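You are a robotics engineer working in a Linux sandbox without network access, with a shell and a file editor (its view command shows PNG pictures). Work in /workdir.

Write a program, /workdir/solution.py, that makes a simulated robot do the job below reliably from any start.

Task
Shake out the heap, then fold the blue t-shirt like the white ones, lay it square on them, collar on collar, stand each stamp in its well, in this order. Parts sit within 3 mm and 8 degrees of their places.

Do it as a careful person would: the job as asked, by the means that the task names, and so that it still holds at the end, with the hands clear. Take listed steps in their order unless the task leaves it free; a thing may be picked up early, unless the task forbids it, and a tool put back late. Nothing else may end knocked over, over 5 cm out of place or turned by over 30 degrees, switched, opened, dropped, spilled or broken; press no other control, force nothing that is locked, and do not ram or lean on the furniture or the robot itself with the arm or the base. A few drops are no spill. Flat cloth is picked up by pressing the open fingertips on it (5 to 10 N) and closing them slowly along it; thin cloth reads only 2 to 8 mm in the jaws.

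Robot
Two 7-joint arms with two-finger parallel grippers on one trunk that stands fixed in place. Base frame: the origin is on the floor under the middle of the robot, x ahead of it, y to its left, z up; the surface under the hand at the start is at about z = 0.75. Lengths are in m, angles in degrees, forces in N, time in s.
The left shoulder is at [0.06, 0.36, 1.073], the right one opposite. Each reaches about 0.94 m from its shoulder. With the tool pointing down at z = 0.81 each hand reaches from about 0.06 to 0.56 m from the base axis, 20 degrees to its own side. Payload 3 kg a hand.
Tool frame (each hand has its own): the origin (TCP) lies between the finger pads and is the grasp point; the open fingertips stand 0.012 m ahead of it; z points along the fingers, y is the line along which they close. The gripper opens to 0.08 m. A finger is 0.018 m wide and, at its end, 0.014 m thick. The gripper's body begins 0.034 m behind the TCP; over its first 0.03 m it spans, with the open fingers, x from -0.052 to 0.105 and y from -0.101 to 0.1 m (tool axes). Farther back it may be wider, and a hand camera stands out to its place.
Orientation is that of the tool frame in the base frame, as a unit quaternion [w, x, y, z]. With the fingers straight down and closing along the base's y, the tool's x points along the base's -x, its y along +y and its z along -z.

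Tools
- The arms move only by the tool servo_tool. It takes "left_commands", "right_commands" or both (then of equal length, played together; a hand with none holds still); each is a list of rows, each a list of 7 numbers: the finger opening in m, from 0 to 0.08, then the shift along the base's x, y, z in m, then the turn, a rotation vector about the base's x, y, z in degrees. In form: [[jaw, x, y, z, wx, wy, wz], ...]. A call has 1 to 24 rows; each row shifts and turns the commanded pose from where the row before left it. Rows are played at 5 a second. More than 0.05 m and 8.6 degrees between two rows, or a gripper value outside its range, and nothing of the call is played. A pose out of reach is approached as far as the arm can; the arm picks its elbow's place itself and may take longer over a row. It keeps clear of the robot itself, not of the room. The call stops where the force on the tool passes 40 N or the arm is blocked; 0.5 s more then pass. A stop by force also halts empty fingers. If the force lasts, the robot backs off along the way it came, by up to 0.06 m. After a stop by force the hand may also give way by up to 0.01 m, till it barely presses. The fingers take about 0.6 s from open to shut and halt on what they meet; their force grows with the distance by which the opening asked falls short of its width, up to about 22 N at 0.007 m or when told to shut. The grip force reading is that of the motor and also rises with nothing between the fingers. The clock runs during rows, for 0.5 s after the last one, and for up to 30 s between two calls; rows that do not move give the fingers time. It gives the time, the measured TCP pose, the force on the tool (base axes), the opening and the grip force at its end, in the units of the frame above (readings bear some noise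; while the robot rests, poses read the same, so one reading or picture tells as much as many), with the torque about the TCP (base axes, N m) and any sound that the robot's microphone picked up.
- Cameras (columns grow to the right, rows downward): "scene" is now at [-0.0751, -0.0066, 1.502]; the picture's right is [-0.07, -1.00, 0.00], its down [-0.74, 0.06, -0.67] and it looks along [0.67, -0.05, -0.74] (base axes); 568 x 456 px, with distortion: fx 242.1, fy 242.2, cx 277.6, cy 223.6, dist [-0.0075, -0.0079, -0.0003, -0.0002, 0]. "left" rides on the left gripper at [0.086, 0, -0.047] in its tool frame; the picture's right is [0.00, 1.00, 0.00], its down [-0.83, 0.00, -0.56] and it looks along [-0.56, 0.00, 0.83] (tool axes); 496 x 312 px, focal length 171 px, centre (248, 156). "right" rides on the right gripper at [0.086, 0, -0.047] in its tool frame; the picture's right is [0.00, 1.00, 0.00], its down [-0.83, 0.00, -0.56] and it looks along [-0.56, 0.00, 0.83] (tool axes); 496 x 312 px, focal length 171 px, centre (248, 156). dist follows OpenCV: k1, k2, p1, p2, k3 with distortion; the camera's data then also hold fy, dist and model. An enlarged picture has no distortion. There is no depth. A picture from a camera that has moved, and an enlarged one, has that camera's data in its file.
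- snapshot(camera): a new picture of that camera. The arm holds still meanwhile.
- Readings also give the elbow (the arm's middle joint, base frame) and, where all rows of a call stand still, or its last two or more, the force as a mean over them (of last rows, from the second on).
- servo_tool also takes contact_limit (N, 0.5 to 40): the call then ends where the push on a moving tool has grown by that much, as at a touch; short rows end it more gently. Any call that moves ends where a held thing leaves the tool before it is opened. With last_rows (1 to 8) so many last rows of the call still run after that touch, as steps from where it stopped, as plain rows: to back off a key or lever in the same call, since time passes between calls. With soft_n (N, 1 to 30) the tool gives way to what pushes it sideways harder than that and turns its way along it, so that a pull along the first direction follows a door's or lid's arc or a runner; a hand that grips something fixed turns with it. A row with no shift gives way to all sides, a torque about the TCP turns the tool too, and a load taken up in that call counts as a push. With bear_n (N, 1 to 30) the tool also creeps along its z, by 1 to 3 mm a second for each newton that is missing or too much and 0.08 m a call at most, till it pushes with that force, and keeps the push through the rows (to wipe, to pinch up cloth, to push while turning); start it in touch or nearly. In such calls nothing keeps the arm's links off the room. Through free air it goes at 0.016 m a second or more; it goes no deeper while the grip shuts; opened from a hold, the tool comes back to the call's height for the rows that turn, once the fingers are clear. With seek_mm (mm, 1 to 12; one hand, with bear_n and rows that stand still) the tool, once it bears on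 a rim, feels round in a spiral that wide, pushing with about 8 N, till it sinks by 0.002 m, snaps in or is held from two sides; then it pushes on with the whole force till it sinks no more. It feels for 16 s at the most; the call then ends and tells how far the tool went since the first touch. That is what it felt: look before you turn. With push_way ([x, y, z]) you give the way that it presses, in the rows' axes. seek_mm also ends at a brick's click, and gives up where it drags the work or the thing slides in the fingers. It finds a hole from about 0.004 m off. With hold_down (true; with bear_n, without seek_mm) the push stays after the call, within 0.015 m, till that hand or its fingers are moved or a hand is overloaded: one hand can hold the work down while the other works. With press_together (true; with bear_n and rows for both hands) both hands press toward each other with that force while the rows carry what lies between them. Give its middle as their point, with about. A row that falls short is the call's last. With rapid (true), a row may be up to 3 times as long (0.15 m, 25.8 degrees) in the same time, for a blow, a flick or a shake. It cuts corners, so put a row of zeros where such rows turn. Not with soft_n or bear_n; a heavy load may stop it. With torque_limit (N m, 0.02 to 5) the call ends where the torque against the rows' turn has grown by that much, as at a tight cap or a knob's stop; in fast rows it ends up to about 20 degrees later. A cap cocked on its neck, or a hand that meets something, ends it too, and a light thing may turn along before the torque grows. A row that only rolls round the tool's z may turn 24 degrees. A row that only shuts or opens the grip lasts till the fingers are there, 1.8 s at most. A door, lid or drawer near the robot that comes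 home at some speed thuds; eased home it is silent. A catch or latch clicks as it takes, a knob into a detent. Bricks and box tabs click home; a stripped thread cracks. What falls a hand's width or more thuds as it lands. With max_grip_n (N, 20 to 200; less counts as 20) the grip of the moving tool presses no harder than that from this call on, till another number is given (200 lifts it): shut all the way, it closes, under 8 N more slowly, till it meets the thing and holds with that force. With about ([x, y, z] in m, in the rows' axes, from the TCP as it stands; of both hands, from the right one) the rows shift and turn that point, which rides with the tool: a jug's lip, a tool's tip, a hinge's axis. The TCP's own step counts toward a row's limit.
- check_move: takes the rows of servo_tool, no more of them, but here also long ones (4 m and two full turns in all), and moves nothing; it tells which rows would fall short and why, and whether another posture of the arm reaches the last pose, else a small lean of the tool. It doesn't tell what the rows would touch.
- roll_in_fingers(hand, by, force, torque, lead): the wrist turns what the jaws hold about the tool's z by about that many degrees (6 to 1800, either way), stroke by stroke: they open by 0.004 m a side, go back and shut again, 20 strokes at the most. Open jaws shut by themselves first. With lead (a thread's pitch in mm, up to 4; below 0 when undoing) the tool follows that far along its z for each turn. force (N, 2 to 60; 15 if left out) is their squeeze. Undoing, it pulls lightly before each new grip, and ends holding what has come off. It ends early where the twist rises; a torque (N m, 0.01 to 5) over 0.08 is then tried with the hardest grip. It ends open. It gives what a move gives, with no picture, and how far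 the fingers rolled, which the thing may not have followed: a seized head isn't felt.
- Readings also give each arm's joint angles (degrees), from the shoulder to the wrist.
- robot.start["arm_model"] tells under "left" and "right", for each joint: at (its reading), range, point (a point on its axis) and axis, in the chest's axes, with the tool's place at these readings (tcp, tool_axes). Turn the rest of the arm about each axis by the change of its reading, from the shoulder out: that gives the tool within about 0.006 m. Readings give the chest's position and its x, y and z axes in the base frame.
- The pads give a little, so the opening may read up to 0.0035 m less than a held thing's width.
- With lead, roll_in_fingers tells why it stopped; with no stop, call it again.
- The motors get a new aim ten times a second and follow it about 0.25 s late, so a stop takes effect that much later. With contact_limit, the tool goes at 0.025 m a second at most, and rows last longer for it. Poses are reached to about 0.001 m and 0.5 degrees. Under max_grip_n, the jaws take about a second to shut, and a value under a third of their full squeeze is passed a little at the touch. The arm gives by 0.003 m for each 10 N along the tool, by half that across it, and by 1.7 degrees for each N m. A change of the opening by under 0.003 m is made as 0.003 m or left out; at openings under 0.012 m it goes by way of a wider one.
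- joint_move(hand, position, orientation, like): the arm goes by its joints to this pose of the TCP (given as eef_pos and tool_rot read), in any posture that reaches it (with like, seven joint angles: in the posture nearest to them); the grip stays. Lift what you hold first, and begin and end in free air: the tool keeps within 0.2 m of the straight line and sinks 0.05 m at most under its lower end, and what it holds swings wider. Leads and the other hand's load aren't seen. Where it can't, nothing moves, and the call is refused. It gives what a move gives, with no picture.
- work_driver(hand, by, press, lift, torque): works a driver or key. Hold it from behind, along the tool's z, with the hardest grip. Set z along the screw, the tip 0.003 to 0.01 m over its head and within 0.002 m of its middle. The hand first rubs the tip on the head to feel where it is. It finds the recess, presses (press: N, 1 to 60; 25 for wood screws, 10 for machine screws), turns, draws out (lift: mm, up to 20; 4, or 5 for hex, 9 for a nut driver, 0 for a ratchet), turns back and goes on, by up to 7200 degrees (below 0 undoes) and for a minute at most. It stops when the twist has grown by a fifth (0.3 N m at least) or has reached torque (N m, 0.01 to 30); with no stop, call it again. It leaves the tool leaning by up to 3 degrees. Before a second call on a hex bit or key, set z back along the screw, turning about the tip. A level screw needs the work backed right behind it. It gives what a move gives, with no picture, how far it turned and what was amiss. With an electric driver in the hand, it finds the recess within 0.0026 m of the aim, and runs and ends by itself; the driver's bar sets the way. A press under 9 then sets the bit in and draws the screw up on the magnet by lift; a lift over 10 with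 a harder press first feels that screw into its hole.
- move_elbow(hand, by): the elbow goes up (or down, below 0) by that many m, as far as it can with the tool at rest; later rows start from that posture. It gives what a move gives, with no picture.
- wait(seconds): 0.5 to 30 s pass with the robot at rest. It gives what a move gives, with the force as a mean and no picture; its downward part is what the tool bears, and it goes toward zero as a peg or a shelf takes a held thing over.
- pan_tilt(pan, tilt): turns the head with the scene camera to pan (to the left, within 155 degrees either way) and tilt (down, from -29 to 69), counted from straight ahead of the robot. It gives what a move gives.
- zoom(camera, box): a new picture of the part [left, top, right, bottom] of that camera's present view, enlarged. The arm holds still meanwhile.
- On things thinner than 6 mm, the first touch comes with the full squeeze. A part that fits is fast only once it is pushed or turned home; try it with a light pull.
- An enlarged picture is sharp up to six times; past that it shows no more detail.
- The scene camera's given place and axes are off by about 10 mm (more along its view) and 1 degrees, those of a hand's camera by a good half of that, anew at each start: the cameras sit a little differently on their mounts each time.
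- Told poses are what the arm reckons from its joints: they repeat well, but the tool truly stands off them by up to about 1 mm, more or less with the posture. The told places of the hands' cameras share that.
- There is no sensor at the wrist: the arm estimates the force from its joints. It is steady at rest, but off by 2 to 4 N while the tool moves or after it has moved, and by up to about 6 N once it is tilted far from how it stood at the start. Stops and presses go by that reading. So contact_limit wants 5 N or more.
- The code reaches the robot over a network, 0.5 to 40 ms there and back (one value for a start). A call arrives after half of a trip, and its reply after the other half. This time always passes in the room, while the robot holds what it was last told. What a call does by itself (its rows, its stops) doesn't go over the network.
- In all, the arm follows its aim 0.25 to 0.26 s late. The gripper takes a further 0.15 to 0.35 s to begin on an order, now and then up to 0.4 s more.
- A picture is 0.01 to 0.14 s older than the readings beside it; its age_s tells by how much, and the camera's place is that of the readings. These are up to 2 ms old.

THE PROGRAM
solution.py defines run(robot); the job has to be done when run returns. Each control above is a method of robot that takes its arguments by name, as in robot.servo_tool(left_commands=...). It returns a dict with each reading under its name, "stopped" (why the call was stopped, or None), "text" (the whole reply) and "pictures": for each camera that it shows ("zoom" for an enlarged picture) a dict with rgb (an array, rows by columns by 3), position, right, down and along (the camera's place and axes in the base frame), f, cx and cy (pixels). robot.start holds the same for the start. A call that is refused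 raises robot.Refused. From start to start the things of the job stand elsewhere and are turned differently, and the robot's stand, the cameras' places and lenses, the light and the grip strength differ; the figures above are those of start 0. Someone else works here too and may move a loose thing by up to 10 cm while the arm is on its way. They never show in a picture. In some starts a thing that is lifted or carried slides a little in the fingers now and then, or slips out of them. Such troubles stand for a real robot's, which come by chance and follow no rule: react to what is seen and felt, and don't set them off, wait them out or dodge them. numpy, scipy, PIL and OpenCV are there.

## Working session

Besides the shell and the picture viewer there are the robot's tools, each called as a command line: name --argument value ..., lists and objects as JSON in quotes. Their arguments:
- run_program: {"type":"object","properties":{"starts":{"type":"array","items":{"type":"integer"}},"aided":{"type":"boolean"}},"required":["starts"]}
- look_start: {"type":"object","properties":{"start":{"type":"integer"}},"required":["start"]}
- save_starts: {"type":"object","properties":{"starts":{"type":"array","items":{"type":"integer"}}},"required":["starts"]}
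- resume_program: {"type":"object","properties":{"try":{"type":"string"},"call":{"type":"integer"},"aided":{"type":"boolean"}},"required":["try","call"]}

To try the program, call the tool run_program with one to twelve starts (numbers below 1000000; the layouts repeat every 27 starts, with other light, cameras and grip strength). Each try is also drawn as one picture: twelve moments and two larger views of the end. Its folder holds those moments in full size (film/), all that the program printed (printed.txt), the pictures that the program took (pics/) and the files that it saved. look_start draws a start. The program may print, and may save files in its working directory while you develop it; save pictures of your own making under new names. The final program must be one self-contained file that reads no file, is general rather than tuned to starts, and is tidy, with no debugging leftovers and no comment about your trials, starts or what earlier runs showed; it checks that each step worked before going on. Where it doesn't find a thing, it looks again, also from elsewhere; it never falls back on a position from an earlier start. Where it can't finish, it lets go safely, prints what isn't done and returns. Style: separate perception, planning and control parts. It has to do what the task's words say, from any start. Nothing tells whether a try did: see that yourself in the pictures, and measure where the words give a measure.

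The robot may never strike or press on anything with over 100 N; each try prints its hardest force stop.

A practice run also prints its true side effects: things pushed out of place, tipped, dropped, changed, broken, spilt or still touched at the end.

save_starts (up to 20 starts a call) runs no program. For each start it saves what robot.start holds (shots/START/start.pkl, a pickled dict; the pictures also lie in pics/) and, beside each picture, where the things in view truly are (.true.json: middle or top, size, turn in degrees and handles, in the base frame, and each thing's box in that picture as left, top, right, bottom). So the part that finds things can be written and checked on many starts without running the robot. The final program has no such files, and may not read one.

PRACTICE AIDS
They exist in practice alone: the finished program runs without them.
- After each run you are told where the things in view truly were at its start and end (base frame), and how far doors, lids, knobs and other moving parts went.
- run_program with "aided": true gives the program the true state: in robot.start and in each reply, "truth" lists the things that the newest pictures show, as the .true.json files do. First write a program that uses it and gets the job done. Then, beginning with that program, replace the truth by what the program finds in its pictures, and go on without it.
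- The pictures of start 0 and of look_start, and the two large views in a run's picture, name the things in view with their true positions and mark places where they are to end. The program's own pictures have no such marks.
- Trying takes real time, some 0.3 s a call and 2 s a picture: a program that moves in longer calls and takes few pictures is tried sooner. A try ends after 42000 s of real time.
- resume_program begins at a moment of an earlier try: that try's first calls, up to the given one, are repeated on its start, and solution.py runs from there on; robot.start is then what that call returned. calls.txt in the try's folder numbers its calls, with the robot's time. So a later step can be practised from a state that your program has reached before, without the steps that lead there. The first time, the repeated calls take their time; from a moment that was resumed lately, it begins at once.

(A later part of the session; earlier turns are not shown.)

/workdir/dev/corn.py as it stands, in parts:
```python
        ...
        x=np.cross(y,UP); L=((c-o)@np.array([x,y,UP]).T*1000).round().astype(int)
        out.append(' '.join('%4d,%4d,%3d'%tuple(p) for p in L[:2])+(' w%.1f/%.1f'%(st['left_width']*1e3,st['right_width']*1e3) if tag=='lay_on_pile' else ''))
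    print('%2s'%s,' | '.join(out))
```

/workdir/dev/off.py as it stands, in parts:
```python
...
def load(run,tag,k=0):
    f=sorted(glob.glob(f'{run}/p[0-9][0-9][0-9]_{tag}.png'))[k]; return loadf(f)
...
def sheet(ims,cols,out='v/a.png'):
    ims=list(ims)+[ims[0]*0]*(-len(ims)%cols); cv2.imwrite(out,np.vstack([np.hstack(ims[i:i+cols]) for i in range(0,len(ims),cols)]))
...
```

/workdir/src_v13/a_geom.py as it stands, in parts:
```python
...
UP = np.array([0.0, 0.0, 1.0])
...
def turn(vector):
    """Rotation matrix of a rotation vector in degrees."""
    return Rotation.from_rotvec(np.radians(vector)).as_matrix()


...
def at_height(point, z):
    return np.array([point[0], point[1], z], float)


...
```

View /workdir/v/a.png

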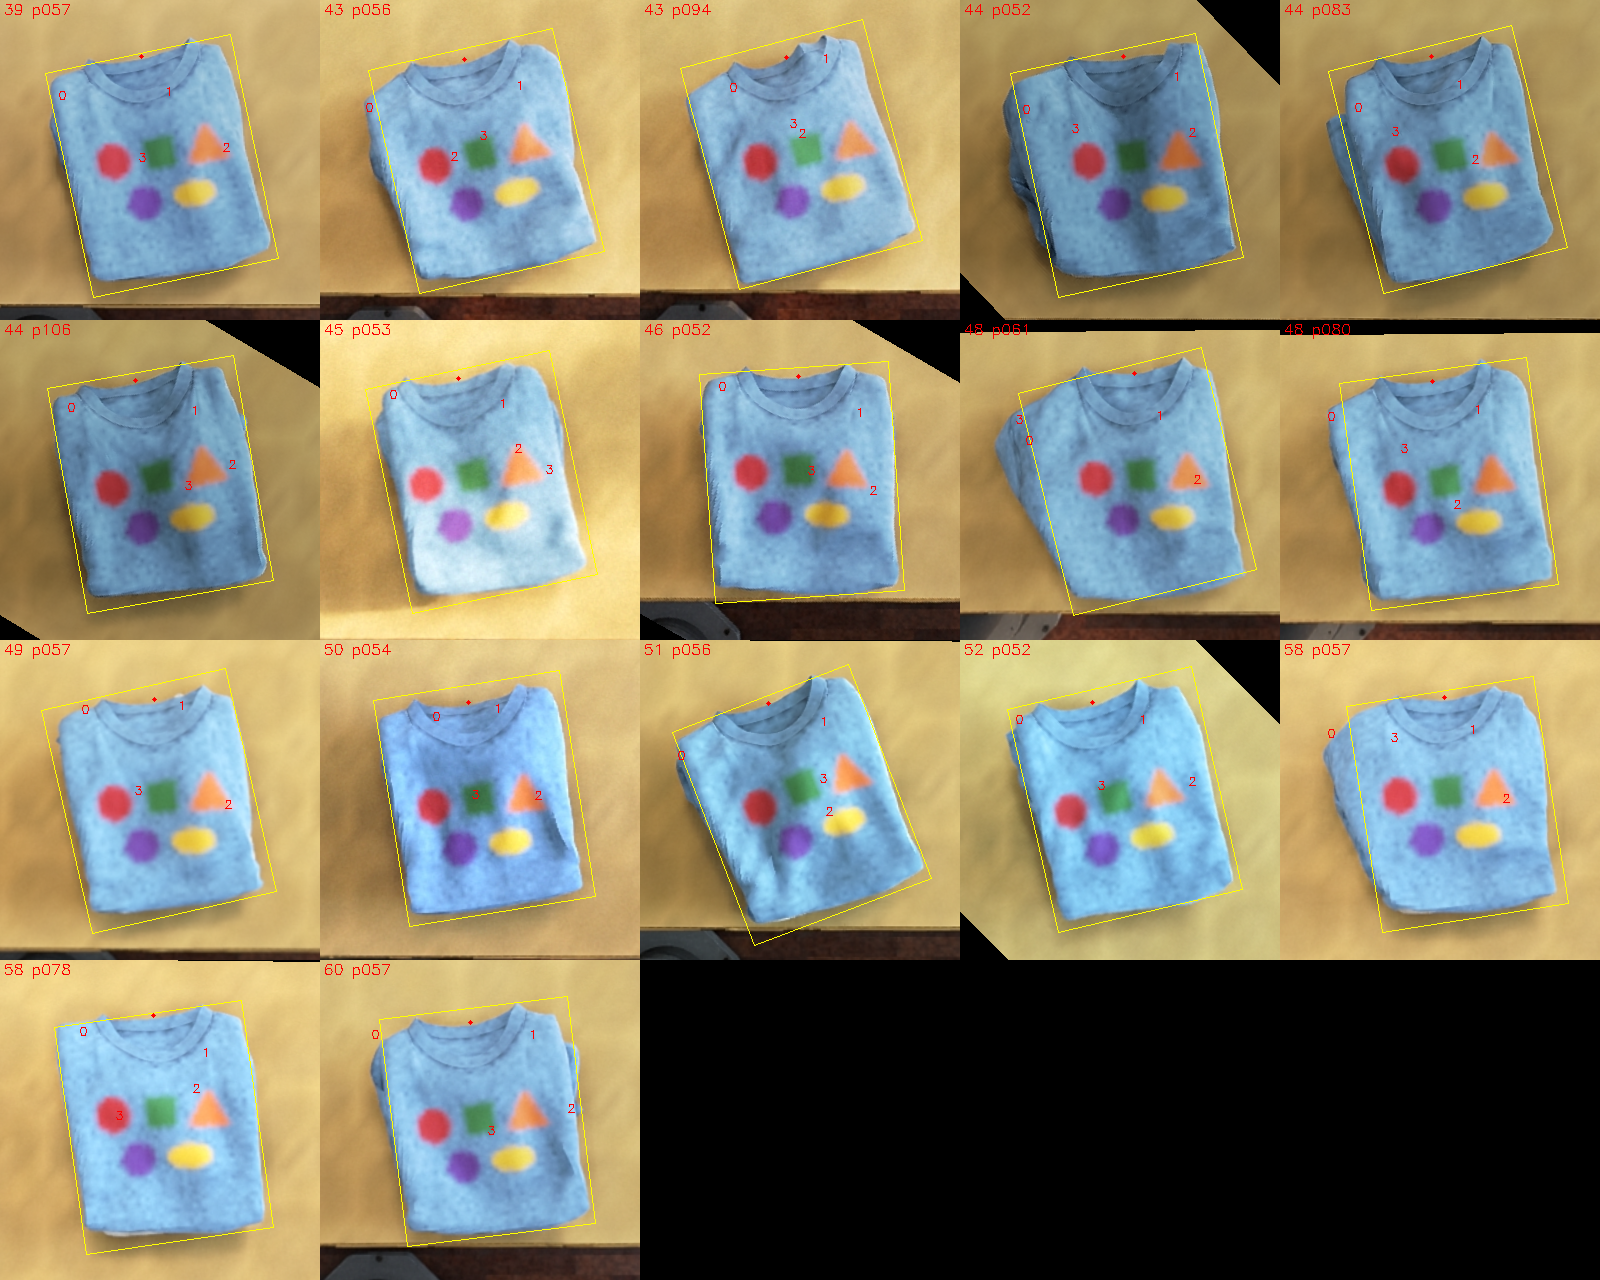

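```bash
cd /workdir; cat src/d3_shirt_plan.py | cut -c1-190; ls runs/030_start58/*.png | xargs -n1 basename | sed -n '36,62p' | tr '\n' ' '
```

```text
OPEN_EDGE = Polynomial([0.158, -0.02])
FOLDED_EDGE = Polynomial([0.082, 0.012])
CREASE = 0.202
TILTS = np.array(list(product((0, -8, -15, 8, 16, 22, 28, 34, 40, 46), (0, -15, 15))))
COST_LIMIT = 12.0
FOLD_INSET = 0.027
LIFT = ((0.016, 0.014, 0), (0.02, 0.045, 0), (0.04, 0.11, 0), (0.095, 0.2, 0), (0.1, 0.28, 0))
DRAPE = ((0.53, 1.14, 26), (0.485, 0.93, 26), (0.195, 0.73, 26), (-0.155, 0.43, 28), (-0.42, 0.17, 32))


@dataclass
class Grip:
    """The path of the fingertips from a pinch on, the opening before it, and the hand's wished heading."""
    path: np.ndarray
    jaw: float
    az: float
    slack: float = 45.0
    period: float = 180.0


@dataclass
class Stance:
    """A heading with which a hand may follow a grip. Poses, their costs and the balls that cover the arm are
    listed by point of the path and by tilt; raised has the balls for the hand's way in and out."""
    cost: float
    poses: Pose
    costs: np.ndarray
    balls: np.ndarray
    raised: np.ndarray

    @cached_property
    def least_cost(self):
        return self.cost + path_cost(self.costs.min(axis=1))


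def path_cost(costs):
    return 0.8 * costs[0] + 0.7 * max(costs)


def best_stances(hand, grip, present, obstacles):
    lean, roll = TILTS.T
    tips = 0.012 * np.cos(np.radians(lean)) + 0.008 * np.sin(np.radians(abs(lean)))
    stances = []
    for az in np.round(wrist_middle(hand, grip.path[0]) / 15) * 15 + grip.az % 15 + np.arange(-180, 166, 15):
        poses = Pose(grip.path[:, None] + tips[:, None] * UP, az, lean, roll, grip.jaw)
        balls, raised = (arm_balls(hand, poses.but(p=p))[0] for p in (poses.p, poses.p * [1, 1, 0] + TRAVEL_HEIGHT * UP))
        costs = (pose_cost(hand, poses, obstacles) + np.maximum(0, -lean) / 30
                 + 500 * np.maximum(0, TABLE + 0.05 - balls[..., :5, 2].min(axis=-1)))
        costs[0] += np.where(roll == 0, np.maximum(0, lean - 28) / 6, np.inf)
        cost = abs(az - present.az) / 300 + (wrap(az - grip.az, grip.period) / grip.slack) ** 2
        stances.append(Stance(cost, poses, costs, balls, raised))
    return sorted(stances, key=lambda stance: stance.least_cost)[:18]


def crowding(first, second):
    """The cost of two arms' closeness, for each pair of their sets of balls."""
    gaps = cdist(first[..., :3].reshape(-1, 3), second[..., :3].reshape(-1, 3)).reshape(first.shape[:2] + second.shape[:2])
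    gaps = ((gaps - second[0, :, 3]).min(axis=3) - first[0, :, 3:]).min(axis=1)
    return 40 * np.maximum(0, 0.06 - gaps) + 1000 * np.maximum(0, 0.038 - gaps)


def choose_tilts(stances):
    """The cost and each hand's poses if, point by point, the hands take the best tilts for their stances."""
    count, chosen, totals = len(stances[0].costs), [], []
    for point in range(count):
        costs = [stance.costs[point] + (np.sum((TILTS - TILTS[chosen[-1][i]]) ** 2, axis=1) / 400 if chosen else 0)
                 for i, stance in enumerate(stances)]
        fair = [np.nonzero(cost < cost.min() + 5)[0] for cost in costs]
        total = costs[0][fair[0]]
        if len(stances) == 2:
            crowded = crowding(stances[0].balls[point, fair[0]], stances[1].balls[point, fair[1]])
            if point in (0, count - 1):
                crowded = np.maximum(crowded, crowding(stances[0].raised[point, fair[0]], stances[1].raised[point, fair[1]]))
            total = total[:, None] + costs[1][fair[1]] + crowded
        chosen.append([tilts[i] for tilts, i in zip(fair, np.unravel_index(total.argmin(), total.shape))])
        totals.append(total.min())
    return (sum(stance.cost for stance in stances) + path_cost(totals),
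            [[Pose(stance.poses.p[point, tilt], stance.poses.az, *TILTS[tilt], stance.poses.jaw) for point, tilt in enumerate(tilts)]
             for stance, tilts in zip(stances, zip(*chosen))])


def plan_grips(grips, hands, present, obstacles):
    """The cost and each hand's poses for doing the grips at the same time."""
    least, plan = np.inf, None
    for stances in product(*[best_stances(hand, grip, present[hand], obstacles) for hand, grip in zip(hands, grips)]):
        if sum(stance.least_cost for stance in stances) < least:
            cost, poses = choose_tilts(stances)
            if cost < least:
                least, plan = cost, dict(zip(hands, poses))
    return least, plan


def fold_plans(grips, present, obstacles):
    """The workable plans for doing the grips, one for each choice of hands, best first."""
    plans = sorted((plan_grips(grips, hands, present, obstacles) for hands in permutations(HANDS, len(grips))), key=lambda plan: plan[0])
    for cost, plan in plans[:1]: LOG("    plan", round(cost, 1), *[(h[0], round(q[0].az), [int(p.lean) for p in q[::3]], int(sum(p.roll for p in q) / 15)) for h, q in plan.items()])  #D
    return [plan for cost, plan in plans if cost < 2 * COST_LIMIT]


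def tip_grip(hand, point, inward):
    """Pinches a corner so that the cloth will lead toward the other hand when both point ahead."""
    return Grip(point + np.outer((0.001, 0.06), UP), 0.035, inward + (70 if hand == "left" else -90), period=360)


def arc(start, end, height):
    angles = np.linspace(0, np.pi, 7)[:, None]
    return start + (end - start) * (1 - np.cos(angles)) / 2 + height * np.linalg.norm(end - start) / 2 * np.sin(angles) * UP


def floor_at(points, board):
    """The height of what lies under points: the table, or the board that has this corner."""
    offset = np.asarray(points)[..., :2] - board
    return TABLE + BOARD[2] * np.all((offset > 0) & (offset < BOARD[:2]), axis=-1)


def footing(points, board):
    """How far pinches at these points are from having one finger on the board and the other beside it."""
    x, y = (points[:, :2] - board).T
    return np.max([np.minimum(x - 0.008, y - 0.025), -y - 0.04, x - BOARD[0] - 0.02], axis=0)


def folding_place(edge, board, pile):
    """Where the open shirt is laid: a sleeve either well on the board or clear of it, the other clear of the pile,
    the hem in reach and, as far as can be, the collar on the table."""
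    def cost(frame):
        left, right = (np.linalg.norm((frame.world([0.016, -0.06 * SIDE[hand], 0]) - SHOULDER[hand])[:2]) for hand in HANDS)
        overhang = edge - frame.world([SHIRT_LENGTH, 0, 0])[0]
        excess = np.array([(left - 0.85) / 0.01, (right - 0.8) / 0.01, (overhang + 0.01) / 0.025,
                           (pile_outline(pile)[:, 1].max() + 0.24 - frame.p[1]) / 0.01])
        return np.sum(np.maximum(0, excess) ** 2) + 10 * max(left - 0.05, right)

    return min((Body([x, board[1] - y, CLOTH], turn(angle * UP))
                for x in np.arange(0.77, 0.95, 0.005) for y, angle in ((0.168, 176), (0.24, 182))), key=cost)


def holding_reach(z):
    return np.interp(z, (0.8, 1.0, 1.2, 1.37), (0.885, 0.925, 0.925, 0.885))


def holding_pose(hand, point):
    """The pose in which a hand holds cloth up at a point."""
    line = np.asarray(point) - SHOULDER[hand]
    reach = np.linalg.norm(line[:2])
    lean = np.interp(reach, (0.55, 0.88), (0, 40)) + np.interp(point[2], (0.85, 1.35), (0, np.interp(reach, (0.35, 0.6), (10, 50))))
    return Pose(point - max(0, reach - holding_reach(point[2])) * unit(at_height(line, 0)), heading(line) + 5 * SIDE[hand], lean, jaw=0)


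def holding_leg(middle, width, step):
    """Both hands side by side about a middle, or as near to it as both reach."""
    ahead = SHOULDER["left"][0] + np.sqrt(holding_reach(middle[2]) ** 2 - (abs(middle[1]) + SHOULDER["left"][1] - width / 2) ** 2)
    spots = {hand: [min(middle[0], ahead), middle[1] + SIDE[hand] * width / 2, middle[2]] for hand in HANDS}
    return {**{hand: holding_pose(hand, np.array(spot)) for hand, spot in spots.items()}, "step": step}


def corner_grip(point):
    """Pinches a corner of the hem."""
    return Grip(np.array([at_height(point, TABLE + 0.001), at_height(point, TABLE + 0.06)]), 0.035, 0, period=360)


def sleeve_spot(rim, frame, side, board, obstacles):
    """Where a sleeve with this rim is pinched: far out, toward the shoulder, and with both fingers on one level."""
    insets = np.repeat((0.021, 0.015, 0.009), len(rim))
    spots = np.tile(rim, (3, 1)) - np.outer(side * insets, frame.R[:, 1]) - 0.005 * frame.R[:, 0]
    room = np.minimum(0.03, ball_gap(balls_at(spots[:, None] + 0.01 * UP, 0), obstacles))
    merit = frame.local(spots) @ [0.28, side, 0] + 1.5 * insets + 3 * room + 4 * np.clip(footing(spots, board), -0.01, 0)
    return spots[np.argmax(merit)]


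def hem_spot(rim, frame, side, board):
    """Where a corner of the hem with this rim is pinched: near its edge, but with no finger on the board beside it."""
    x, y, _ = frame.local(rim).T * [[1], [side], [1]]
    corner = rim[np.argmax(np.where(y > y.max() - 0.016, y - 0.7 * x, -np.inf))]
    spots = corner + 0.024 * frame.R[:, 0] - np.outer(side * np.linspace(0.014, 0.024, 6), frame.R[:, 1])
    return spots[np.argmax(np.minimum(footing(spots, board), -0.005))]


def side_grips(outline, frame, side, edge, board, obstacles):
    """Folds over the sleeve and the hem's corner on one side, as far as they stick out, and strokes them down."""
    def excess(points):
        x, y, _ = frame.local(points).T
        return side * y - FOLDED_EDGE(x)

    def grip(spot, bend, stroke, slack):
        way, nudge = 2 * (excess(spot) - bend), 1.7 * excess(spot) + 0.03
        ends = ((way, 0.026), (way + stroke, 0.019)) if way > nudge / 3 else ((nudge, 0.016), (nudge, 0.03))
        goal, out = (at_height(spot - side * way * frame.R[:, 1], TABLE + height) for way, height in ends)
        path = np.vstack([arc(at_height(spot, floor_at(spot, board) + 0.001), goal, 0.7), out])
        return Grip(path, 0.035, heading(frame.R[:, 0]), slack)

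    loose = outline[(excess(outline) > 0.018) & (outline[:, 0] > edge + 0.008)]
    stations, grips = frame.local(loose)[:, 0], []
    if len(rim := loose[stations > 0.22]):
        grips.append(grip(sleeve_spot(rim, frame, side, board, obstacles), 0.0265 + 0.0025 * side, 0.05, 60))
    if len(rim := loose[stations < 0.15]):
        grips.append(grip(hem_spot(rim, frame, side, board), 0.023, 0.035, 20))
    return grips


def end_corners(outline, frame, inset):
    """How far from the axis of a panel, which points toward the robot, each hand pinches the panel's far end."""
    return {hand: -SIDE[hand] * (side_edge(outline, frame, -SIDE[hand], np.array([0.03]))[0] - inset) for hand in HANDS}


def hem_grips(outline, frame):
    """Folds the lower part of the long strip over toward the collar."""
    over = arc(np.array([0.016, 0, 0.02]), np.array([2 * CREASE - 0.016, 0.008, 0.03]), 0.7)
    return [Grip(frame.world(np.vstack([[0.016, 0, -0.001], over, over[-1] + 0.03 * UP]) + [0, y, 0]), 0.032, heading(frame.R[:, 1]), 90)
            for y in end_corners(outline, frame, 0.018).values()]


def hinging_pose(hand, point, ahead, pitch):
    """The pose in which a hand holds its end of the fold of a packet that lies along a heading.

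    The fingers close along that heading and point ahead by pitch, as far as the shoulders leave room for the wrist;
    they point inward to keep the side flaps in."""
    lean = np.interp(point[2], (TABLE + 0.03, TABLE + 0.1), (-12 - 2 * SIDE[hand], -24))
    own, other = (np.linalg.norm((point - SHOULDER[name])[:2]) for name in (hand, other_hand(hand)))
    room = np.clip(min((own - 0.3) / 0.2, (other - 0.21) / 0.12), 0, 1)
    return Pose(point, ahead + 90 * SIDE[hand], lean, -pitch * room * SIDE[hand], jaw=0.04)


def stacking_plan(outline, packet, length, pile):
    """Each hand's poses that take the packet by its fold and hang it over the pile, and those that lay it down face up."""
    corners, hanging, laying = end_corners(outline, packet, FOLD_INSET), {}, {}
    for hand, y in corners.items():
        across = SIDE[hand] * (corners["right"] - corners["left"] + 0.004) / 2
        over, *laying[hand] = [hinging_pose(hand, pile.world([x * length, across, z * length]), heading(pile.R[:, 0]), pitch)
                               for x, z, pitch in DRAPE]
        hanging[hand] = [hinging_pose(hand, packet.world([x, y, z]), heading(-packet.R[:, 0]), pitch) for x, z, pitch in LIFT] + [over]
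    return hanging, laying


def stacking_cost(pile, outline, edge):
    """How badly the pile would lie for both hands to lay on it the packet with this outline; under 1 is good."""
    reach = [np.linalg.norm((pile.world([x * PILE_LENGTH, 0.068, 0]) - SHOULDER["left"])[:2]) for x, *_ in (DRAPE[0], DRAPE[-1])]
    rim = pile_outline(pile)
    excess = np.array([(reach[0] - 0.885) / 0.02, (reach[1] - 0.845) / 0.02, (abs(heading(pile.R[:, 0]) - 4) - 4) / 25,
                       (depth_inside(outline[::8], rim).max() + 0.035) / 0.025, (edge + 0.01 - rim[:, 0].min()) / 0.025])
    return np.linalg.norm(np.maximum(0, excess))


def pushing_pose(pile, side, lean, along, across, height):
    """The right hand's pose with its fingertips' front edges at a place beside the pile, facing its left (side 1) or right."""
    cos, sin = direction(lean)
    point = pile.world([along, -side * (across + 0.009 * cos + 0.012 * sin), 0])
    return Pose(at_height(point, height + 0.012 * cos - 0.009 * sin), heading(pile.R[:, 0]) - 180 - 90 * side, lean)


def plan_push(pile, side, lean, cost):
    """The right hand's poses that push the pile sideways (1: to its left) with both fingertips, along the arc
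    whose end has the least cost, and where the pile will then lie."""
    def pose(body, line):
        return pushing_pose(body, side, lean, np.clip(line, -0.05, 0.025), PILE_WIDTH / 2, TABLE + 0.011)

    options = []
    for drift, bend in product(range(-24, 25, 6), np.linspace(-5, 5, 11)):
        line = 0.012 * side * bend - np.tan(np.radians(drift)) * PILE_WIDTH / 2
        if -0.08 < line < 0.062:
            step = Body(at_height(0.01 * direction(side * (90 - drift)), 0), turn(np.degrees(0.01 * bend) * UP))
            track = list(accumulate([step] * 32, combined, initial=pile))
            effort = pose_cost("right", pose(pile, line)) + abs(drift) / 100 + abs(bend) / 30
            costs = np.array([cost(body) for body in track[1:]])
            setbacks = np.maximum.accumulate(costs - np.minimum.accumulate(costs))
            options += [(costs[n] + n / 40 + effort, line, track[:n + 2]) for n in np.nonzero(setbacks < 0.5)[0]]
    _, line, track = min(options, key=lambda option: option[0])
    return [pose(pile, line).but(by=-0.025 * side * pile.R[:, 1])] + [pose(body, line) for body in track[::-2][::-1]], track[-1]
p035_take.png p036_inspect_stamp.png p037_inspect_stamp.png p038_stand_aside.png p039_take.png p040_inspect_stamp.png p041_inspect_stamp.png p042_pick_up.png p043_pick_up.png p044_pick_up.png p045_take_lowest.png p046_stretch.png p047_take_free_sleeve.png p048_stretch.png p049_hang_by_hem.png p050_lay_open.png p051_fold_sides.png p052_fold_sides.png p053_fold_sides.png p054_fold_hem.png p055_find_pile.png p056_find_pile.png p057_lay_on_pile.png p058_inspect.png p059_inspect.png p060_pick_up.png p061_pick_up.png 
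```

```bash
cd /workdir; cat src/c4_shirt.py | cut -c1-190 | sed -n '60,153p'; sed -n '/place/,/neat/p' runs/030_start58/log.txt | cut -c1-170 | head -48
```

```text
def hanging_spots(left, right):
    """A grid of points, row by row downward, in the upright plane under two points."""
    sideways, down = np.arange(-0.3, 0.3, STEP), np.arange(HANGING_TOP, 0.5, STEP)
    return (left + right) / 2 + sideways[:, None] * unit(left - right) - down[:, None, None] * UP


def hanging_shape(view, spots):
    """The cloth that is seen on a grid of hanging spots."""
    blue = ndimage.binary_fill_holes(sample(blue_mask(view).astype(np.float32), view.pixels(spots)) > 0.5)
    labels = ndimage.label(ndimage.binary_opening(blue, iterations=3))[0]
    return labels == 1 + np.argmax(np.bincount(labels.ravel(), minlength=2)[1:])


def hangs_square(shape):
    """Whether the shirt hangs with straight sides and a level hem."""
    if shape.any(axis=1).sum() * STEP < 0.15:
        return False
    LOG("    square", shape.any(axis=1).sum(), round(shape.sum() / np.prod(cv2.minAreaRect(np.float32(np.argwhere(shape)))[1]), 2))  #D
    return shape.sum() > 0.82 * np.prod(cv2.minAreaRect(np.float32(np.argwhere(shape)))[1])


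def diagonal_match(shape, hem_hand):
    """How like a shape is to the shirt hanging from a corner of the hem in one hand and the far cuff in the other."""
    length = HANGING_TOP + STEP * shape.any(axis=1).sum()
    corners = (HANGING_DIAGONAL * [SIDE[hem_hand], length] - [0, HANGING_TOP]) / STEP + [shape.shape[1] / 2, 0]
    model = cv2.fillPoly(np.zeros(shape.shape, np.uint8), [np.int32(corners)], 1) > 0
    return (model & shape).sum() / (model | shape).sum()


def shows_print(view, spots):
    """Whether the coloured marks of the shirt's front show within a grid of points."""
    blue = sample(blue_mask(view).astype(np.float32), view.pixels(spots)) > 0.5
    marked = hue_within(view, 70, 168) | hue_within(view, 245, 365)
    marked = sample((marked & (view.hsv[..., 1] > 0.25)).astype(np.float32), view.pixels(spots)) > 0.5
    LOG("    print", (marked & ndimage.binary_closing(blue, iterations=12)).sum())  #D
    return (marked & ndimage.binary_closing(blue, iterations=12)).sum() * STEP ** 2 > 0.0006


def crossings(local, axis, stations):
    """The least and the greatest value of an outline's other coordinate at stations along one axis."""
    distance = np.abs(local[:, axis, None] - stations)
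    other = np.where(distance < distance.min(axis=0) + STEP, local[:, 1 - axis, None], np.nan)
    return np.nanmin(other, axis=0), np.nanmax(other, axis=0)


def fit_panel(outline, frame, length, edges):
    """The frame at the near end of cloth whose sides run straight for a length.

    edges tells for one side (1: left, -1: right) or both how far from the frame's axis it lies at a station."""
    for _ in range(3):
        local = frame.local(outline)
        stations = np.linspace(0.04, length, 25)
        seen = dict(zip((-1, 1), crossings(local, 0, local[:, 0].min() + stations)))
        axis = np.mean([seen[side] - side * edge(stations) for side, edge in edges.items()], axis=0)
        slope, middle = theilslopes(axis, stations, method="joint")[:2]
        end = np.median(crossings(local, 1, np.linspace(seen[-1][0] + 0.02, seen[1][0] - 0.02, 15))[0])
        frame = Body(frame.world([end, middle, 0]), turn(heading([1, slope]) * UP) @ frame.R)
    return frame


def side_edge(outline, frame, side, stations):
    """How far the cloth reaches to one side of the frame's axis at stations along it."""
    return side * crossings(frame.local(outline), 0, stations)[side > 0]


def find_hem(outline):
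    """The points at which the left and the right corner of a hem that lies away from the robot are pinched, or None."""
    far = outline[:, 0] > outline[:, 0].max() - 0.14
    left, right = (outline[np.argmax(np.where(far, outline @ [1, side, 0], -np.inf))] for side in (1, -1))
    if 0.27 < np.linalg.norm(left - right) < 0.35 and np.abs(depth_inside(outline, np.linspace(left, right))).max() < 0.02:
        axes = turn((heading(left - right) - 90) * UP)
        return {"left": left - axes @ [0.015, 0.013, 0], "right": right - axes @ [0.015, -0.013, 0]}
    return None


def outline_area(outline):
    return cv2.contourArea(np.float32(outline[:, :2]))


def untidiness(view, outline, packet, pile):
    """The stacked shirt's greatest flaw as a share of what is allowed: edges, size, corners, turn, loose ends or collar."""
    chest = spot_print(view, shirt_mask(view), ON_PILE + 0.008, ("red", "green", "purple"))
    if chest is None:
        return np.inf
    on_pile, own, collar = pile.local(outline)[:, :2], packet.local(outline), chest[0].world([0.07, 0, 0])
    over = np.array([-on_pile.min(axis=0), on_pile.max(axis=0)]) - [PILE_LENGTH / 2, PILE_WIDTH / 2]
    right, left = map(np.percentile, crossings(own, 0, np.linspace(0.03, 0.19)), (72, 28))
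    flaws = (np.abs(over).max() / 0.025, np.abs(over.sum(axis=0)).max() / 0.025,
             -depth_inside(outline, pile_outline(pile)[:4]).min() / 0.05, abs(turn_vector(packet.R @ pile.R.T)[2]) / 8,
             max(-own[:, 0].min(), right - own[:, 1].min(), own[:, 1].max() - left) / 0.015,
             abs(packet.local(collar)[1] - (left + right) / 2) / 0.025, abs(pile.local(collar)[1]) / 0.025)
    LOG("  neat", (1000 * over).round().astype(int).tolist(), "w", round(1000 * (left - right)), "turn", turn_vector(packet.R @ pile.R.T)[2].round(1), "collar", round(1000 * pile.local(colla
    return max(flaws)
220/1436 place [ 0.8   -0.058  0.755] edge 0.3680000000000002
231/1538   open 0.93
231/1538     print 0
231/1538 OPEN
231/1538   side 1 [ 0.806 -0.062  0.755] 179 [154. 156. 156. 159. 200. 198. 164.] 2
231/1540     plan 1.8 ('l', -31, [28, 28, 28], 0) ('r', -1, [0, 0, 0], 0)
240/1582     press {'l': ([0.4953, -0.2348, 0.7676], 4.3), 'r': ([0.7783, -0.1967, 0.7649], 2.9)}
240/1595     press {'r': ([0.7786, -0.1966, 0.7646], 5.9)}
246/1744     pinched {'l': 0.004, 'r': 0.0036}
256/1842   side 1 [ 0.804 -0.073  0.755] 176 [ 88.  93.  98. 100. 102. 105. 107.] 1
256/1842     plan 0.0 ('r', -4, [0, 0, 0], 0)
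260/1873     press {'r': ([0.4052, -0.1298, 0.7659], 6.2)}
266/2005     pinched {'r': 0.0042}
271/2075   side 1 [ 0.804 -0.073  0.755] 176 [ 91.  95.  98. 101. 100. 100.  90.] 0
271/2075   side -1 [ 0.804 -0.077  0.755] 177 [160. 161. 162. 162. 207. 202. 174.] 2
271/2077     plan 5.1 ('r', 12, [40, 40, 28], -2) ('l', -3, [8, 8, 8], -2)
279/2093     press {'r': ([0.5259, 0.1286, 0.7673], 6.0), 'l': ([0.7887, 0.0689, 0.7641], 5.1)}
285/2203     pinched {'r': 0.004, 'l': 0.0042}
297/2306   side -1 [ 0.809 -0.066  0.755] -180 [78. 82. 87. 89. 92. 95. 99.] 0
297/2310     plan 3.4 ('l', -46, [22, 22, 22], 0) ('r', -91, [-15, -15, -15], 0)
306/2348     press {'l': ([0.7932, -0.0057, 0.768], 0.5), 'r': ([0.7899, -0.1303, 0.7687], 0.6)}
306/2360     press {'l': ([0.7934, -0.0056, 0.7672], 3.2), 'r': ([0.7903, -0.1302, 0.7678], 3.6)}
307/2373     press {'l': ([0.7935, -0.0056, 0.7671], 3.9), 'r': ([0.7904, -0.1301, 0.7675], 5.3)}
308/2386     press {'l': ([0.7936, -0.0057, 0.7669], 5.8)}
314/2504     pinched {'l': 0.0048, 'r': 0.0044}
325/2643   packet [ 0.596 -0.067  0.755] 178 0.223 -0.092 [0.224 0.09 ]
327/2646   pile [ 0.583 -0.42   0.792] 10 2.6
334/2655     pushed  r [0.569, -0.447, 0.77] w=0.08 F=[-0.2, 0.7, -0.2] q=[3, 31, -13, 127, 39, 33, 41]
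337/2660   pile [ 0.565 -0.336  0.792] 9 0.1
344/2722     press {'l': ([0.5809, -0.0032, 0.7707], 5.8), 'r': ([0.5782, -0.1252, 0.7712], 5.7)}
345/2754     pinched {'l': 0.004, 'r': 0.0063}
360/3046   neat [[-3, -1], [-3, 27]] w 188 turn 3.7 collar -3 [1.07 1.04 0.54 0.46 0.84 0.76 0.11] 0.831
519/4672 place [ 0.8   -0.058  0.755] edge 0.3680000000000002
529/4731   open 0.92
529/4731     print 0
529/4731 OPEN
529/4731   side 1 [ 0.806 -0.058  0.755] 180 [157. 156. 157. 160. 163. 194. 190.] 2
529/4732     plan 0.9 ('l', -15, [28, 22, 16], 0) ('r', 0, [0, 0, 0], 0)
536/4745     press {'l': ([0.4399, -0.2332, 0.7661], 2.3), 'r': ([0.7774, -0.2005, 0.765], 4.2)}
537/4748     press {'l': ([0.4398, -0.2334, 0.7659], 5.0)}
539/4767     pinched {'l': 0.0038, 'r': 0.0034}
548/4809   side 1 [ 0.806 -0.073  0.755] 177 [ 87.  92.  95. 100. 101. 104. 105.] 1
548/4809     plan 0.0 ('r', -3, [0, 0, 0], 0)
552/4824     press {'r': ([0.4407, -0.1382, 0.766], 10.1)}
553/4838     pinched {'r': 0.005}
559/4864   side 1 [ 0.805 -0.071  0.755] 179 [91. 93. 95. 95. 94. 92. 88.] 0
559/4864   side -1 [ 0.805 -0.076  0.755] 179 [159. 162. 160. 161. 205. 198. 155.] 2
559/4866     plan 5.3 ('r', 14, [34, 46, 22], -1) ('l', -1, [0, 8, 8], -4)
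```

```bash
cd /workdir; cat > dev/trace.py <<'E'
exec(open('dev/off.py').read())
def shirt(f):
    d=pickle.load(open(f[:-4]+'.pkl','rb')); t=d.get('truth')
    t=t if isinstance(t,dict) else {x['name']:x for x in t}
    return t
first=True
for run in sys.argv[1:]:
    fs=sorted(glob.glob(run+'/p[0-9][0-9][0-9]_*.png'))
    log=open(run+'/log.txt').read()
    neat=re.findall(r'neat (\[\[.*?\]\])',log); pin=[m for m in re.findall(r"pinched (\{[^\n]*\})\n(?:[^\n]*again (\{[^\n]*\})\n)?[^\n]*neat",log)]
    k=0
    for i,f in enumerate(fs):
        if f.endswith('lay_on_pile.png'):
            j=max(n for n in range(i) if fs[n].endswith('fold_hem.png')); s=max(n for n in range(j) if fs[n].endswith('fold_sides.png'))
            ins=[fs[n] for n in range(i+1,min(i+4,len(fs))) if fs[n].endswith('_inspect.png')]
            out=[]
            for g in [fs[s],fs[j]]+ins[:1]+ins[-1:]:
                T=shirt(g); b=T['blue t-shirt']
                if first: print(b); first=False
                C=np.array(b['own_corners'] if 'own_corners' in b else b['corners']); top=np.array([v for kk,v in b.items() if 'top' in kk and np.size(v)==3][0])
                if g in ins:
                    w=T['folded white t-shirt']; R=turn((w['yaw']+90)*UP); L=(C-w['centre'])@R
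                else:
                    R=np.eye(3); L=(C-top)*[-1,1,1]
                out.append(' '.join(f'{1000*v:4.0f}' for v in (L[0,1],L[1,1],L[2,1],L[3,1],C[0,2]-0.75)))
            print(run[-2:],' | '.join(out),neat[k] if k<len(neat) else '',pin[k] if k<len(pin) else ''); k+=1
E
python dev/trace.py runs/030_start* runs/027_start* 2>&1 | cut -c1-260
```

```text
{'name': 'blue t-shirt', 'centre': [0.573, -0.135, 0.758], 'corners': [[0.803, -0.054, 0.752], [0.388, -0.048, 0.754], [0.378, -0.206, 0.76], [0.797, -0.224, 0.762]], 'top_z': 0.786, 'own_corners': [[0.797, -0.097, 0.766], [0.799, -0.163, 0.769], [0.489, -0.18
Traceback (most recent call last):
  File "/workdir/dev/trace.py", line 20, in <module>
    C=np.array(b['own_corners'] if 'own_corners' in b else b['corners']); top=np.array([v for kk,v in b.items() if 'top' in kk and np.size(v)==3][0])
                                                                                       ~~~~~~~~~~~~~~~~~~~~~~~~~~~~~~~~~~~~~~~~~~~~~~~~~~~~~~~~~~^^^
IndexError: list index out of range
```

```bash
cd /workdir; sed -i "s/top=np.array(\[v for kk,v in b.items() if 'top' in kk and np.size(v)==3\]\[0\])/top=np.array(b['neck'])/; s/first=True/first=False/" dev/trace.py; python - <<'E'
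import pickle
d=pickle.load(open('/workdir/runs/030_start58/p054_fold_hem.pkl','rb'))['truth']
print(d['blue t-shirt'] if isinstance(d,dict) else d)
E
python dev/trace.py runs/030_start* runs/027_start* 2>&1 | cut -c1-200
```

```text
{'name': 'blue t-shirt', 'centre': [0.49, -0.064, 0.764], 'corners': [[0.585, -0.149, 0.77], [0.585, 0.017, 0.768], [0.389, 0.026, 0.755], [0.385, -0.141, 0.78]], 'top_z': 0.792, 'own_corners': [[0.374, -0.056, 0.754], [0.382, -0.09, 0.755], [0.506, -0.123, 0.768], [0.493, -0.032, 0.763]], 'lies_open': 0.24, 'neck': [0.385, -0.054, 0.751]}
39   25  -41  -67    4   16 |   21  -23  -62    8    6 |   82  -23  -68   17   44 |   82  -24  -67   17   45 [[0, -4], [1, 2]] ("{'l': 0.0055, 'r': 0.0059}", '')
43   34  -50   12  -14   26 |   69  -27   17  -11  -23 |  102  -50   30   -3    4 |  100  -50   30   -4    3 [[-1, 0], [-5, 14]] ("{'l': 0.0039, 'r': 0.0062}", "{'l': 0.0041}")
43   25  -32   11   16   19 |   46   -9   16   19  -36 |   48  -49   -6   -0   51 |   49  -49   -6    0   51 [[-1, -3], [-8, 0]] ("{'l': 0.0062, 'r': 0.0057}", '')
44   25  -23  -63    8   15 |   28  -22  -62   11    2 |   86  -68  -71   42   17 |   85  -68  -70   42   17 [[0, 8], [0, 19]] ("{'l': 0.0028, 'r': 0.0059}", "{'l': 0.0031}")
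44   16  -24  -32   35   13 |   16  -20  -28   40    5 |   74  -31  -27   44   45 |   73  -31  -27   43   45 [[1, -4], [-3, 12]] ("{'l': 0.0056, 'r': 0.0053}", '')
44   20  -31  -72  -36   16 |   17  -51  -71  -33    2 |   74  -47  -74  -27   44 |   75  -47  -75  -28   44 [[-3, 2], [-1, -1]] 
45   34  -22  -49  -69   23 |   31  -35  -46  -78   -2 |   68  -38  -43  -69   47 |   69  -37  -42  -69   47 [[-3, -5], [-1, -6]] ("{'l': 0.0051, 'r': 0.006}", '')
46   37  -22  -74  -19   14 |   25  -53  -68  -13   11 |   73  -63  -70  -10   49 |   73  -63  -70  -10   48 [[0, 1], [0, 0]] ("{'l': 0.0059, 'r': 0.0053}", '')
48  -10  -45  -71   -3   19 |   10  -51  -65    6    4 |   95  -38  -59   99    9 |   97  -35  -55  108    6 [[8, 3], [7, 32]] ("{'l': 0.0032, 'r': 0.0075}", "{'l': 0.0035}")
48   37  -41  -11   30   18 |   42  -38  -12   31    4 |  107  -39   -5   40   12 |  110  -40   -5   39    3 [[-4, -3], [2, 15]] 
49   41  -30  -67   19   27 |   44  -15  -66   20   14 |   52  -44  -66   18   43 |   52  -44  -66   18   43 [[-2, -1], [-7, -6]] ("{'l': 0.0042, 'r': 0.0066}", '')
50   -7  -55  -65   -5   20 |   18  -22  -63   -1    0 |   35  -28  -54    8   52 |   35  -28  -54    8   51 [[-3, -6], [-9, -2]] ("{'l': 0.0065, 'r': 0.0062}", '')
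51   30  -26  -29  -33   18 |   22  -40  -30  -33   -6 |   94  -52  -24  -30   33 |   95  -51  -23  -29   33 [[-3, 0], [-1, 8]] 
52   15  -33  -76   -5   19 |   14  -34  -73    5    2 |   85  -36  -69   20   48 |   85  -35  -69   20   47 [[3, -5], [-5, 3]] 
58   -9  -43  -69   22   19 |   -2  -36  -69   22    4 |  113  -28  -49   52    2 |  105  -28  -50   52    2 [[-3, -1], [-3, 27]] ("{'l': 0.004, 'r': 0.0063}", '')
58   31  -29  -28   32   16 |   15  -29  -30   39    2 |   66  -53  -38   42   44 |   66  -52  -38   42   44 [[-1, 3], [2, 0]] ("{'l': 0.0055, 'r': 0.0065}", '')
60   29  -46  -95  -12   24 |   55  -24  -95  -12   15 |  101  -56  -85   -3   30 |  101  -56  -85   -3   30 [[0, 6], [-5, 11]] ("{'l': 0.004, 'r': 0.0061}", '')
28   31  -30  -75   10   18 |   25  -34  -75   13    2 |   72  -83  -69   27   47 |   73  -83  -68   27   47 [[3, 16], [1, 4]] ("{'l': 0.0052, 'r': 0.0055}", '')
28   19  -36  -75  -71   22 |   20  -37  -73  -69    2 |   79  -35  -61  -58   52 |   78  -35  -60  -58   52 [[3, 3], [-5, 1]] 
34    9  -31  -71  -35   18 |   31  -21  -66  -26   -1 |   82  -58  -68  -25   46 |   84  -57  -67  -23   45 [[3, 12], [-5, -3]] ("{'l': 0.0045, 'r': 0.0078}", '')
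34   54  -34  -79  -47   20 |   48  -35  -78  -45  -11 |   58  -48  -80  -52   49 |   57  -48  -80  -52   48 [[1, 1], [-10, -5]] ("{'l': 0.0066, 'r': 0.007}", '')
35   17  -27   23  -32   19 |   25  -30   25  -32  -34 |   91  -57   29  -27   45 |   90  -58   29  -28   46 [[-6, 4], [1, 6]] 
37    4  -28  -81   -4   20 |    2  -28  -81   -1    1 |   65  -45  -67   12   47 |   67  -44  -67   12   47 [[-8, -3], [-2, 1]] 
38   30  -15  -52  -43   15 |   46  -24  -48  -42  -26 |   57  -41  -54  -49   43 |   56  -40  -53  -48   43 [[-5, -3], [-7, -6]] ("{'l': 0.006, 'r': 0.0063}", '')
40   26  -37  -69   32   22 |   11  -27  -66   35    2 |   37  -47  -68   32   47 |   37  -47  -68   32   47 [[-3, 0], [-6, 1]] ("{'l': 0.0057, 'r': 0.0062}", '')
41   19  -39    6  -44   21 |   40  -43   10  -41  -59 |   54  -58    3  -40   51 |   53  -59    2  -41   51 [[-6, 8], [-3, -4]] ("{'l': 0.006, 'r': 0.0062}", '')
42   12  -50  -72    2   21 |   12  -51  -71    0    1 |   42  -38  -59   14   44 |   42  -39  -60   14   44 [[-2, -3], [-11, -8]] ("{'l': 0.0057, 'r': 0.0071}", '')
48   26  -43  -57    8   20 |   24  -42  -56   10    2 |   76  -57  -55   15   42 |   76  -57  -53   16   42 [[-3, 4], [0, 1]] 
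48   23  -43    2   22   23 |   17  -32    5   27    7 |  121  -66   10   41    2 |  108  -67   10   42    6 [[2, 7], [0, 23]] 
48   35  -35  -55   16   25 |   12  -43  -51   19    2 |   19 -100  -29   12   44 |   18 -101  -30   11   44 [[-6, 16], [27, 43]] 
53   37  -30  -65   -4   10 |   34  -26  -63    3   15 |   73  -42  -57    3   43 |   74  -42  -58    4   43 [[3, -2], [-5, 0]] ("{'l': 0.0046, 'r': 0.007}", '')
```

```bash
cd /workdir; cat > dev/trace2.py <<'E'
exec(open('dev/off.py').read())
def get(f): return pickle.load(open(f[:-4]+'.pkl','rb'))
ims=[]
for run in sys.argv[1:]:
    fs=sorted(glob.glob(run+'/p[0-9][0-9][0-9]_*.png'))
    for i,f in enumerate(fs):
        if f.endswith('lay_on_pile.png'):
            out=[]
            for g in (f,fs[i+1]):
                d=get(g); T=d['truth']; b=T['blue t-shirt']; w=T['folded white t-shirt']; R=turn((w['yaw']+90)*UP); o=at_height(np.array(w['centre']),0.792)
                L=(np.array(b['own_corners']+[b['neck']])-o)@R*1000
                out.append(' '.join('(%4.0f%5.0f%4.0f)'%tuple(L[k]) for k in ((0,1,4) if g==f else (0,1))))
                if g==f: out.append('w %.1f %.1f'%(d['state']['left_width']*1000,d['state']['right_width']*1000))
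            print(run[-2:],' | '.join(out))
            im=cv2.resize(cv2.imread(f),(320,257)); cv2.putText(im,run[-2:],(3,15),0,0.5,(0,0,255)); ims.append(im)
sheet(ims[:20],5)
E
python dev/trace2.py runs/030_start* runs/027_start*
```

```text
39 ( 121   66  44) ( 108  -29  51) ( 143    1  36) | w 5.1 5.9 | (  90   82   2) (  72  -23  11)
43 (  98  123  47) ( 112  -43  52) ( 140    1  44) | w 3.9 6.2 | (  79  102 -38) (  66  -50   5)
43 ( 109   40  57) ( 124  -40  42) ( 154   -5  59) | w 6.2 5.5 | (  82   48   9) (  86  -49  15)
44 ( 101  107  27) ( 110  -47  37) ( 134   -4  36) | w 3.1 5.6 | (  76   86 -25) (  76  -68   6)
44 ( 102   63  54) ( 107  -24  39) ( 148   -2  42) | w 5.3 5.0 | (  72   74   3) (  70  -31  12)
44 ( 119   64  27) ( 105  -48  49) ( 126    5  39) | w 5.0 4.8 | (  91   74   2) (  67  -47  11)
45 ( 125   61  27) ( 101  -29  49) ( 138    4  42) | w 4.8 5.7 | ( 103   68   5) (  72  -38   5)
46 ( 125   70  40) ( 106  -49  55) ( 140   -1  41) | w 5.5 5.1 | ( 101   73   7) (  66  -63   9)
48 (  82  115  44) ( 113  -36  65) ( 144   -9  42) | w 3.5 7.2 | (  66   95 -33) (  58  -38   6)
48 ( 119  108  37) ( 102  -34  47) ( 147    6  37) | w 3.8 6.1 | (  84  107 -30) (  70  -39   5)
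49 ( 130   53  29) ( 111  -36  38) ( 152   -6  46) | w 3.9 6.3 | ( 105   52   1) (  87  -44   4)
50 ( 106   34  30) (  99  -22  32) ( 139    1  41) | w 6.2 5.9 | (  88   35  10) (  87  -28   8)
51 ( 104   90  30) ( 116  -42  42) ( 147    8  40) | w 3.4 5.8 | (  90   94  -9) (  70  -52   9)
52 ( 117   74  27) ( 109  -26  47) ( 144   10  38) | w 5.3 6.8 | ( 102   85   6) (  74  -36   3)
58 ( 117  133  37) ( 121  -27  55) ( 149    1  42) | w 3.8 6.3 | (  90  113 -40) (  72  -28   7)
58 ( 125   42  29) (  99  -44  54) ( 125   -6  36) | w 5.0 6.3 | ( 106   66   2) (  68  -53   6)
60 ( 100   93  35) ( 114  -52  49) ( 150    2  48) | w 3.9 6.1 | ( 100  101 -12) (  81  -56   5)
28 ( 116   71  47) ( 109  -69  49) ( 140   -0  42) | w 4.9 5.2 | (  84   72   5) (  60  -83  12)
28 ( 113   64  25) ( 105  -37  46) ( 129   -0  37) | w 4.6 6.4 | ( 100   79  10) (  72  -35  13)
34 ( 117   71  26) ( 109  -40  43) ( 141  -11  41) | w 4.3 7.7 | ( 101   82   4) (  82  -58  10)
34 ( 110   59  23) ( 111  -34  41) ( 137    2  40) | w 6.1 6.7 | (  98   58   7) (  70  -48  20)
35 ( 113   74  23) ( 113  -55  39) ( 144    1  37) | w 4.9 5.3 | ( 103   91   3) (  87  -57   4)
37 ( 112   56  29) ( 114  -47  40) ( 149    4  43) | w 3.6 6.1 | ( 100   65   5) (  77  -45  10)
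38 ( 118   58  30) (  96  -37  48) ( 139   -4  47) | w 5.7 6.0 | (  93   57   1) (  64  -41   9)
40 ( 101   31  18) ( 107  -44  32) ( 143  -15  44) | w 5.3 6.0 | (  97   37   5) (  85  -47   6)
41 ( 116   52  31) ( 120  -50  37) ( 147   -9  40) | w 5.6 6.0 | (  97   54   9) (  97  -58   7)
42 ( 107   41  16) ( 100  -27  42) ( 125   12  37) | w 5.5 7.1 | (  96   42   2) (  75  -38   6)
48 ( 118   67  28) ( 111  -51  42) ( 134    7  41) | w 5.2 5.8 | (  94   76   0) (  75  -57   5)
48 ( 118  110  32) ( 112  -54  55) ( 136   11  40) | w 3.5 5.8 | (  74  121 -40) (  73  -66   7)
48 ( 114   50  41) ( 116  -61  32) ( 145    7  48) | w 6.1 6.1 | ( 121   19   2) (  79 -100  10)
53 ( 123   74  41) ( 111  -36  61) ( 151   -7  48) | w 4.5 6.9 | (  96   73   1) (  74  -42  12)
```

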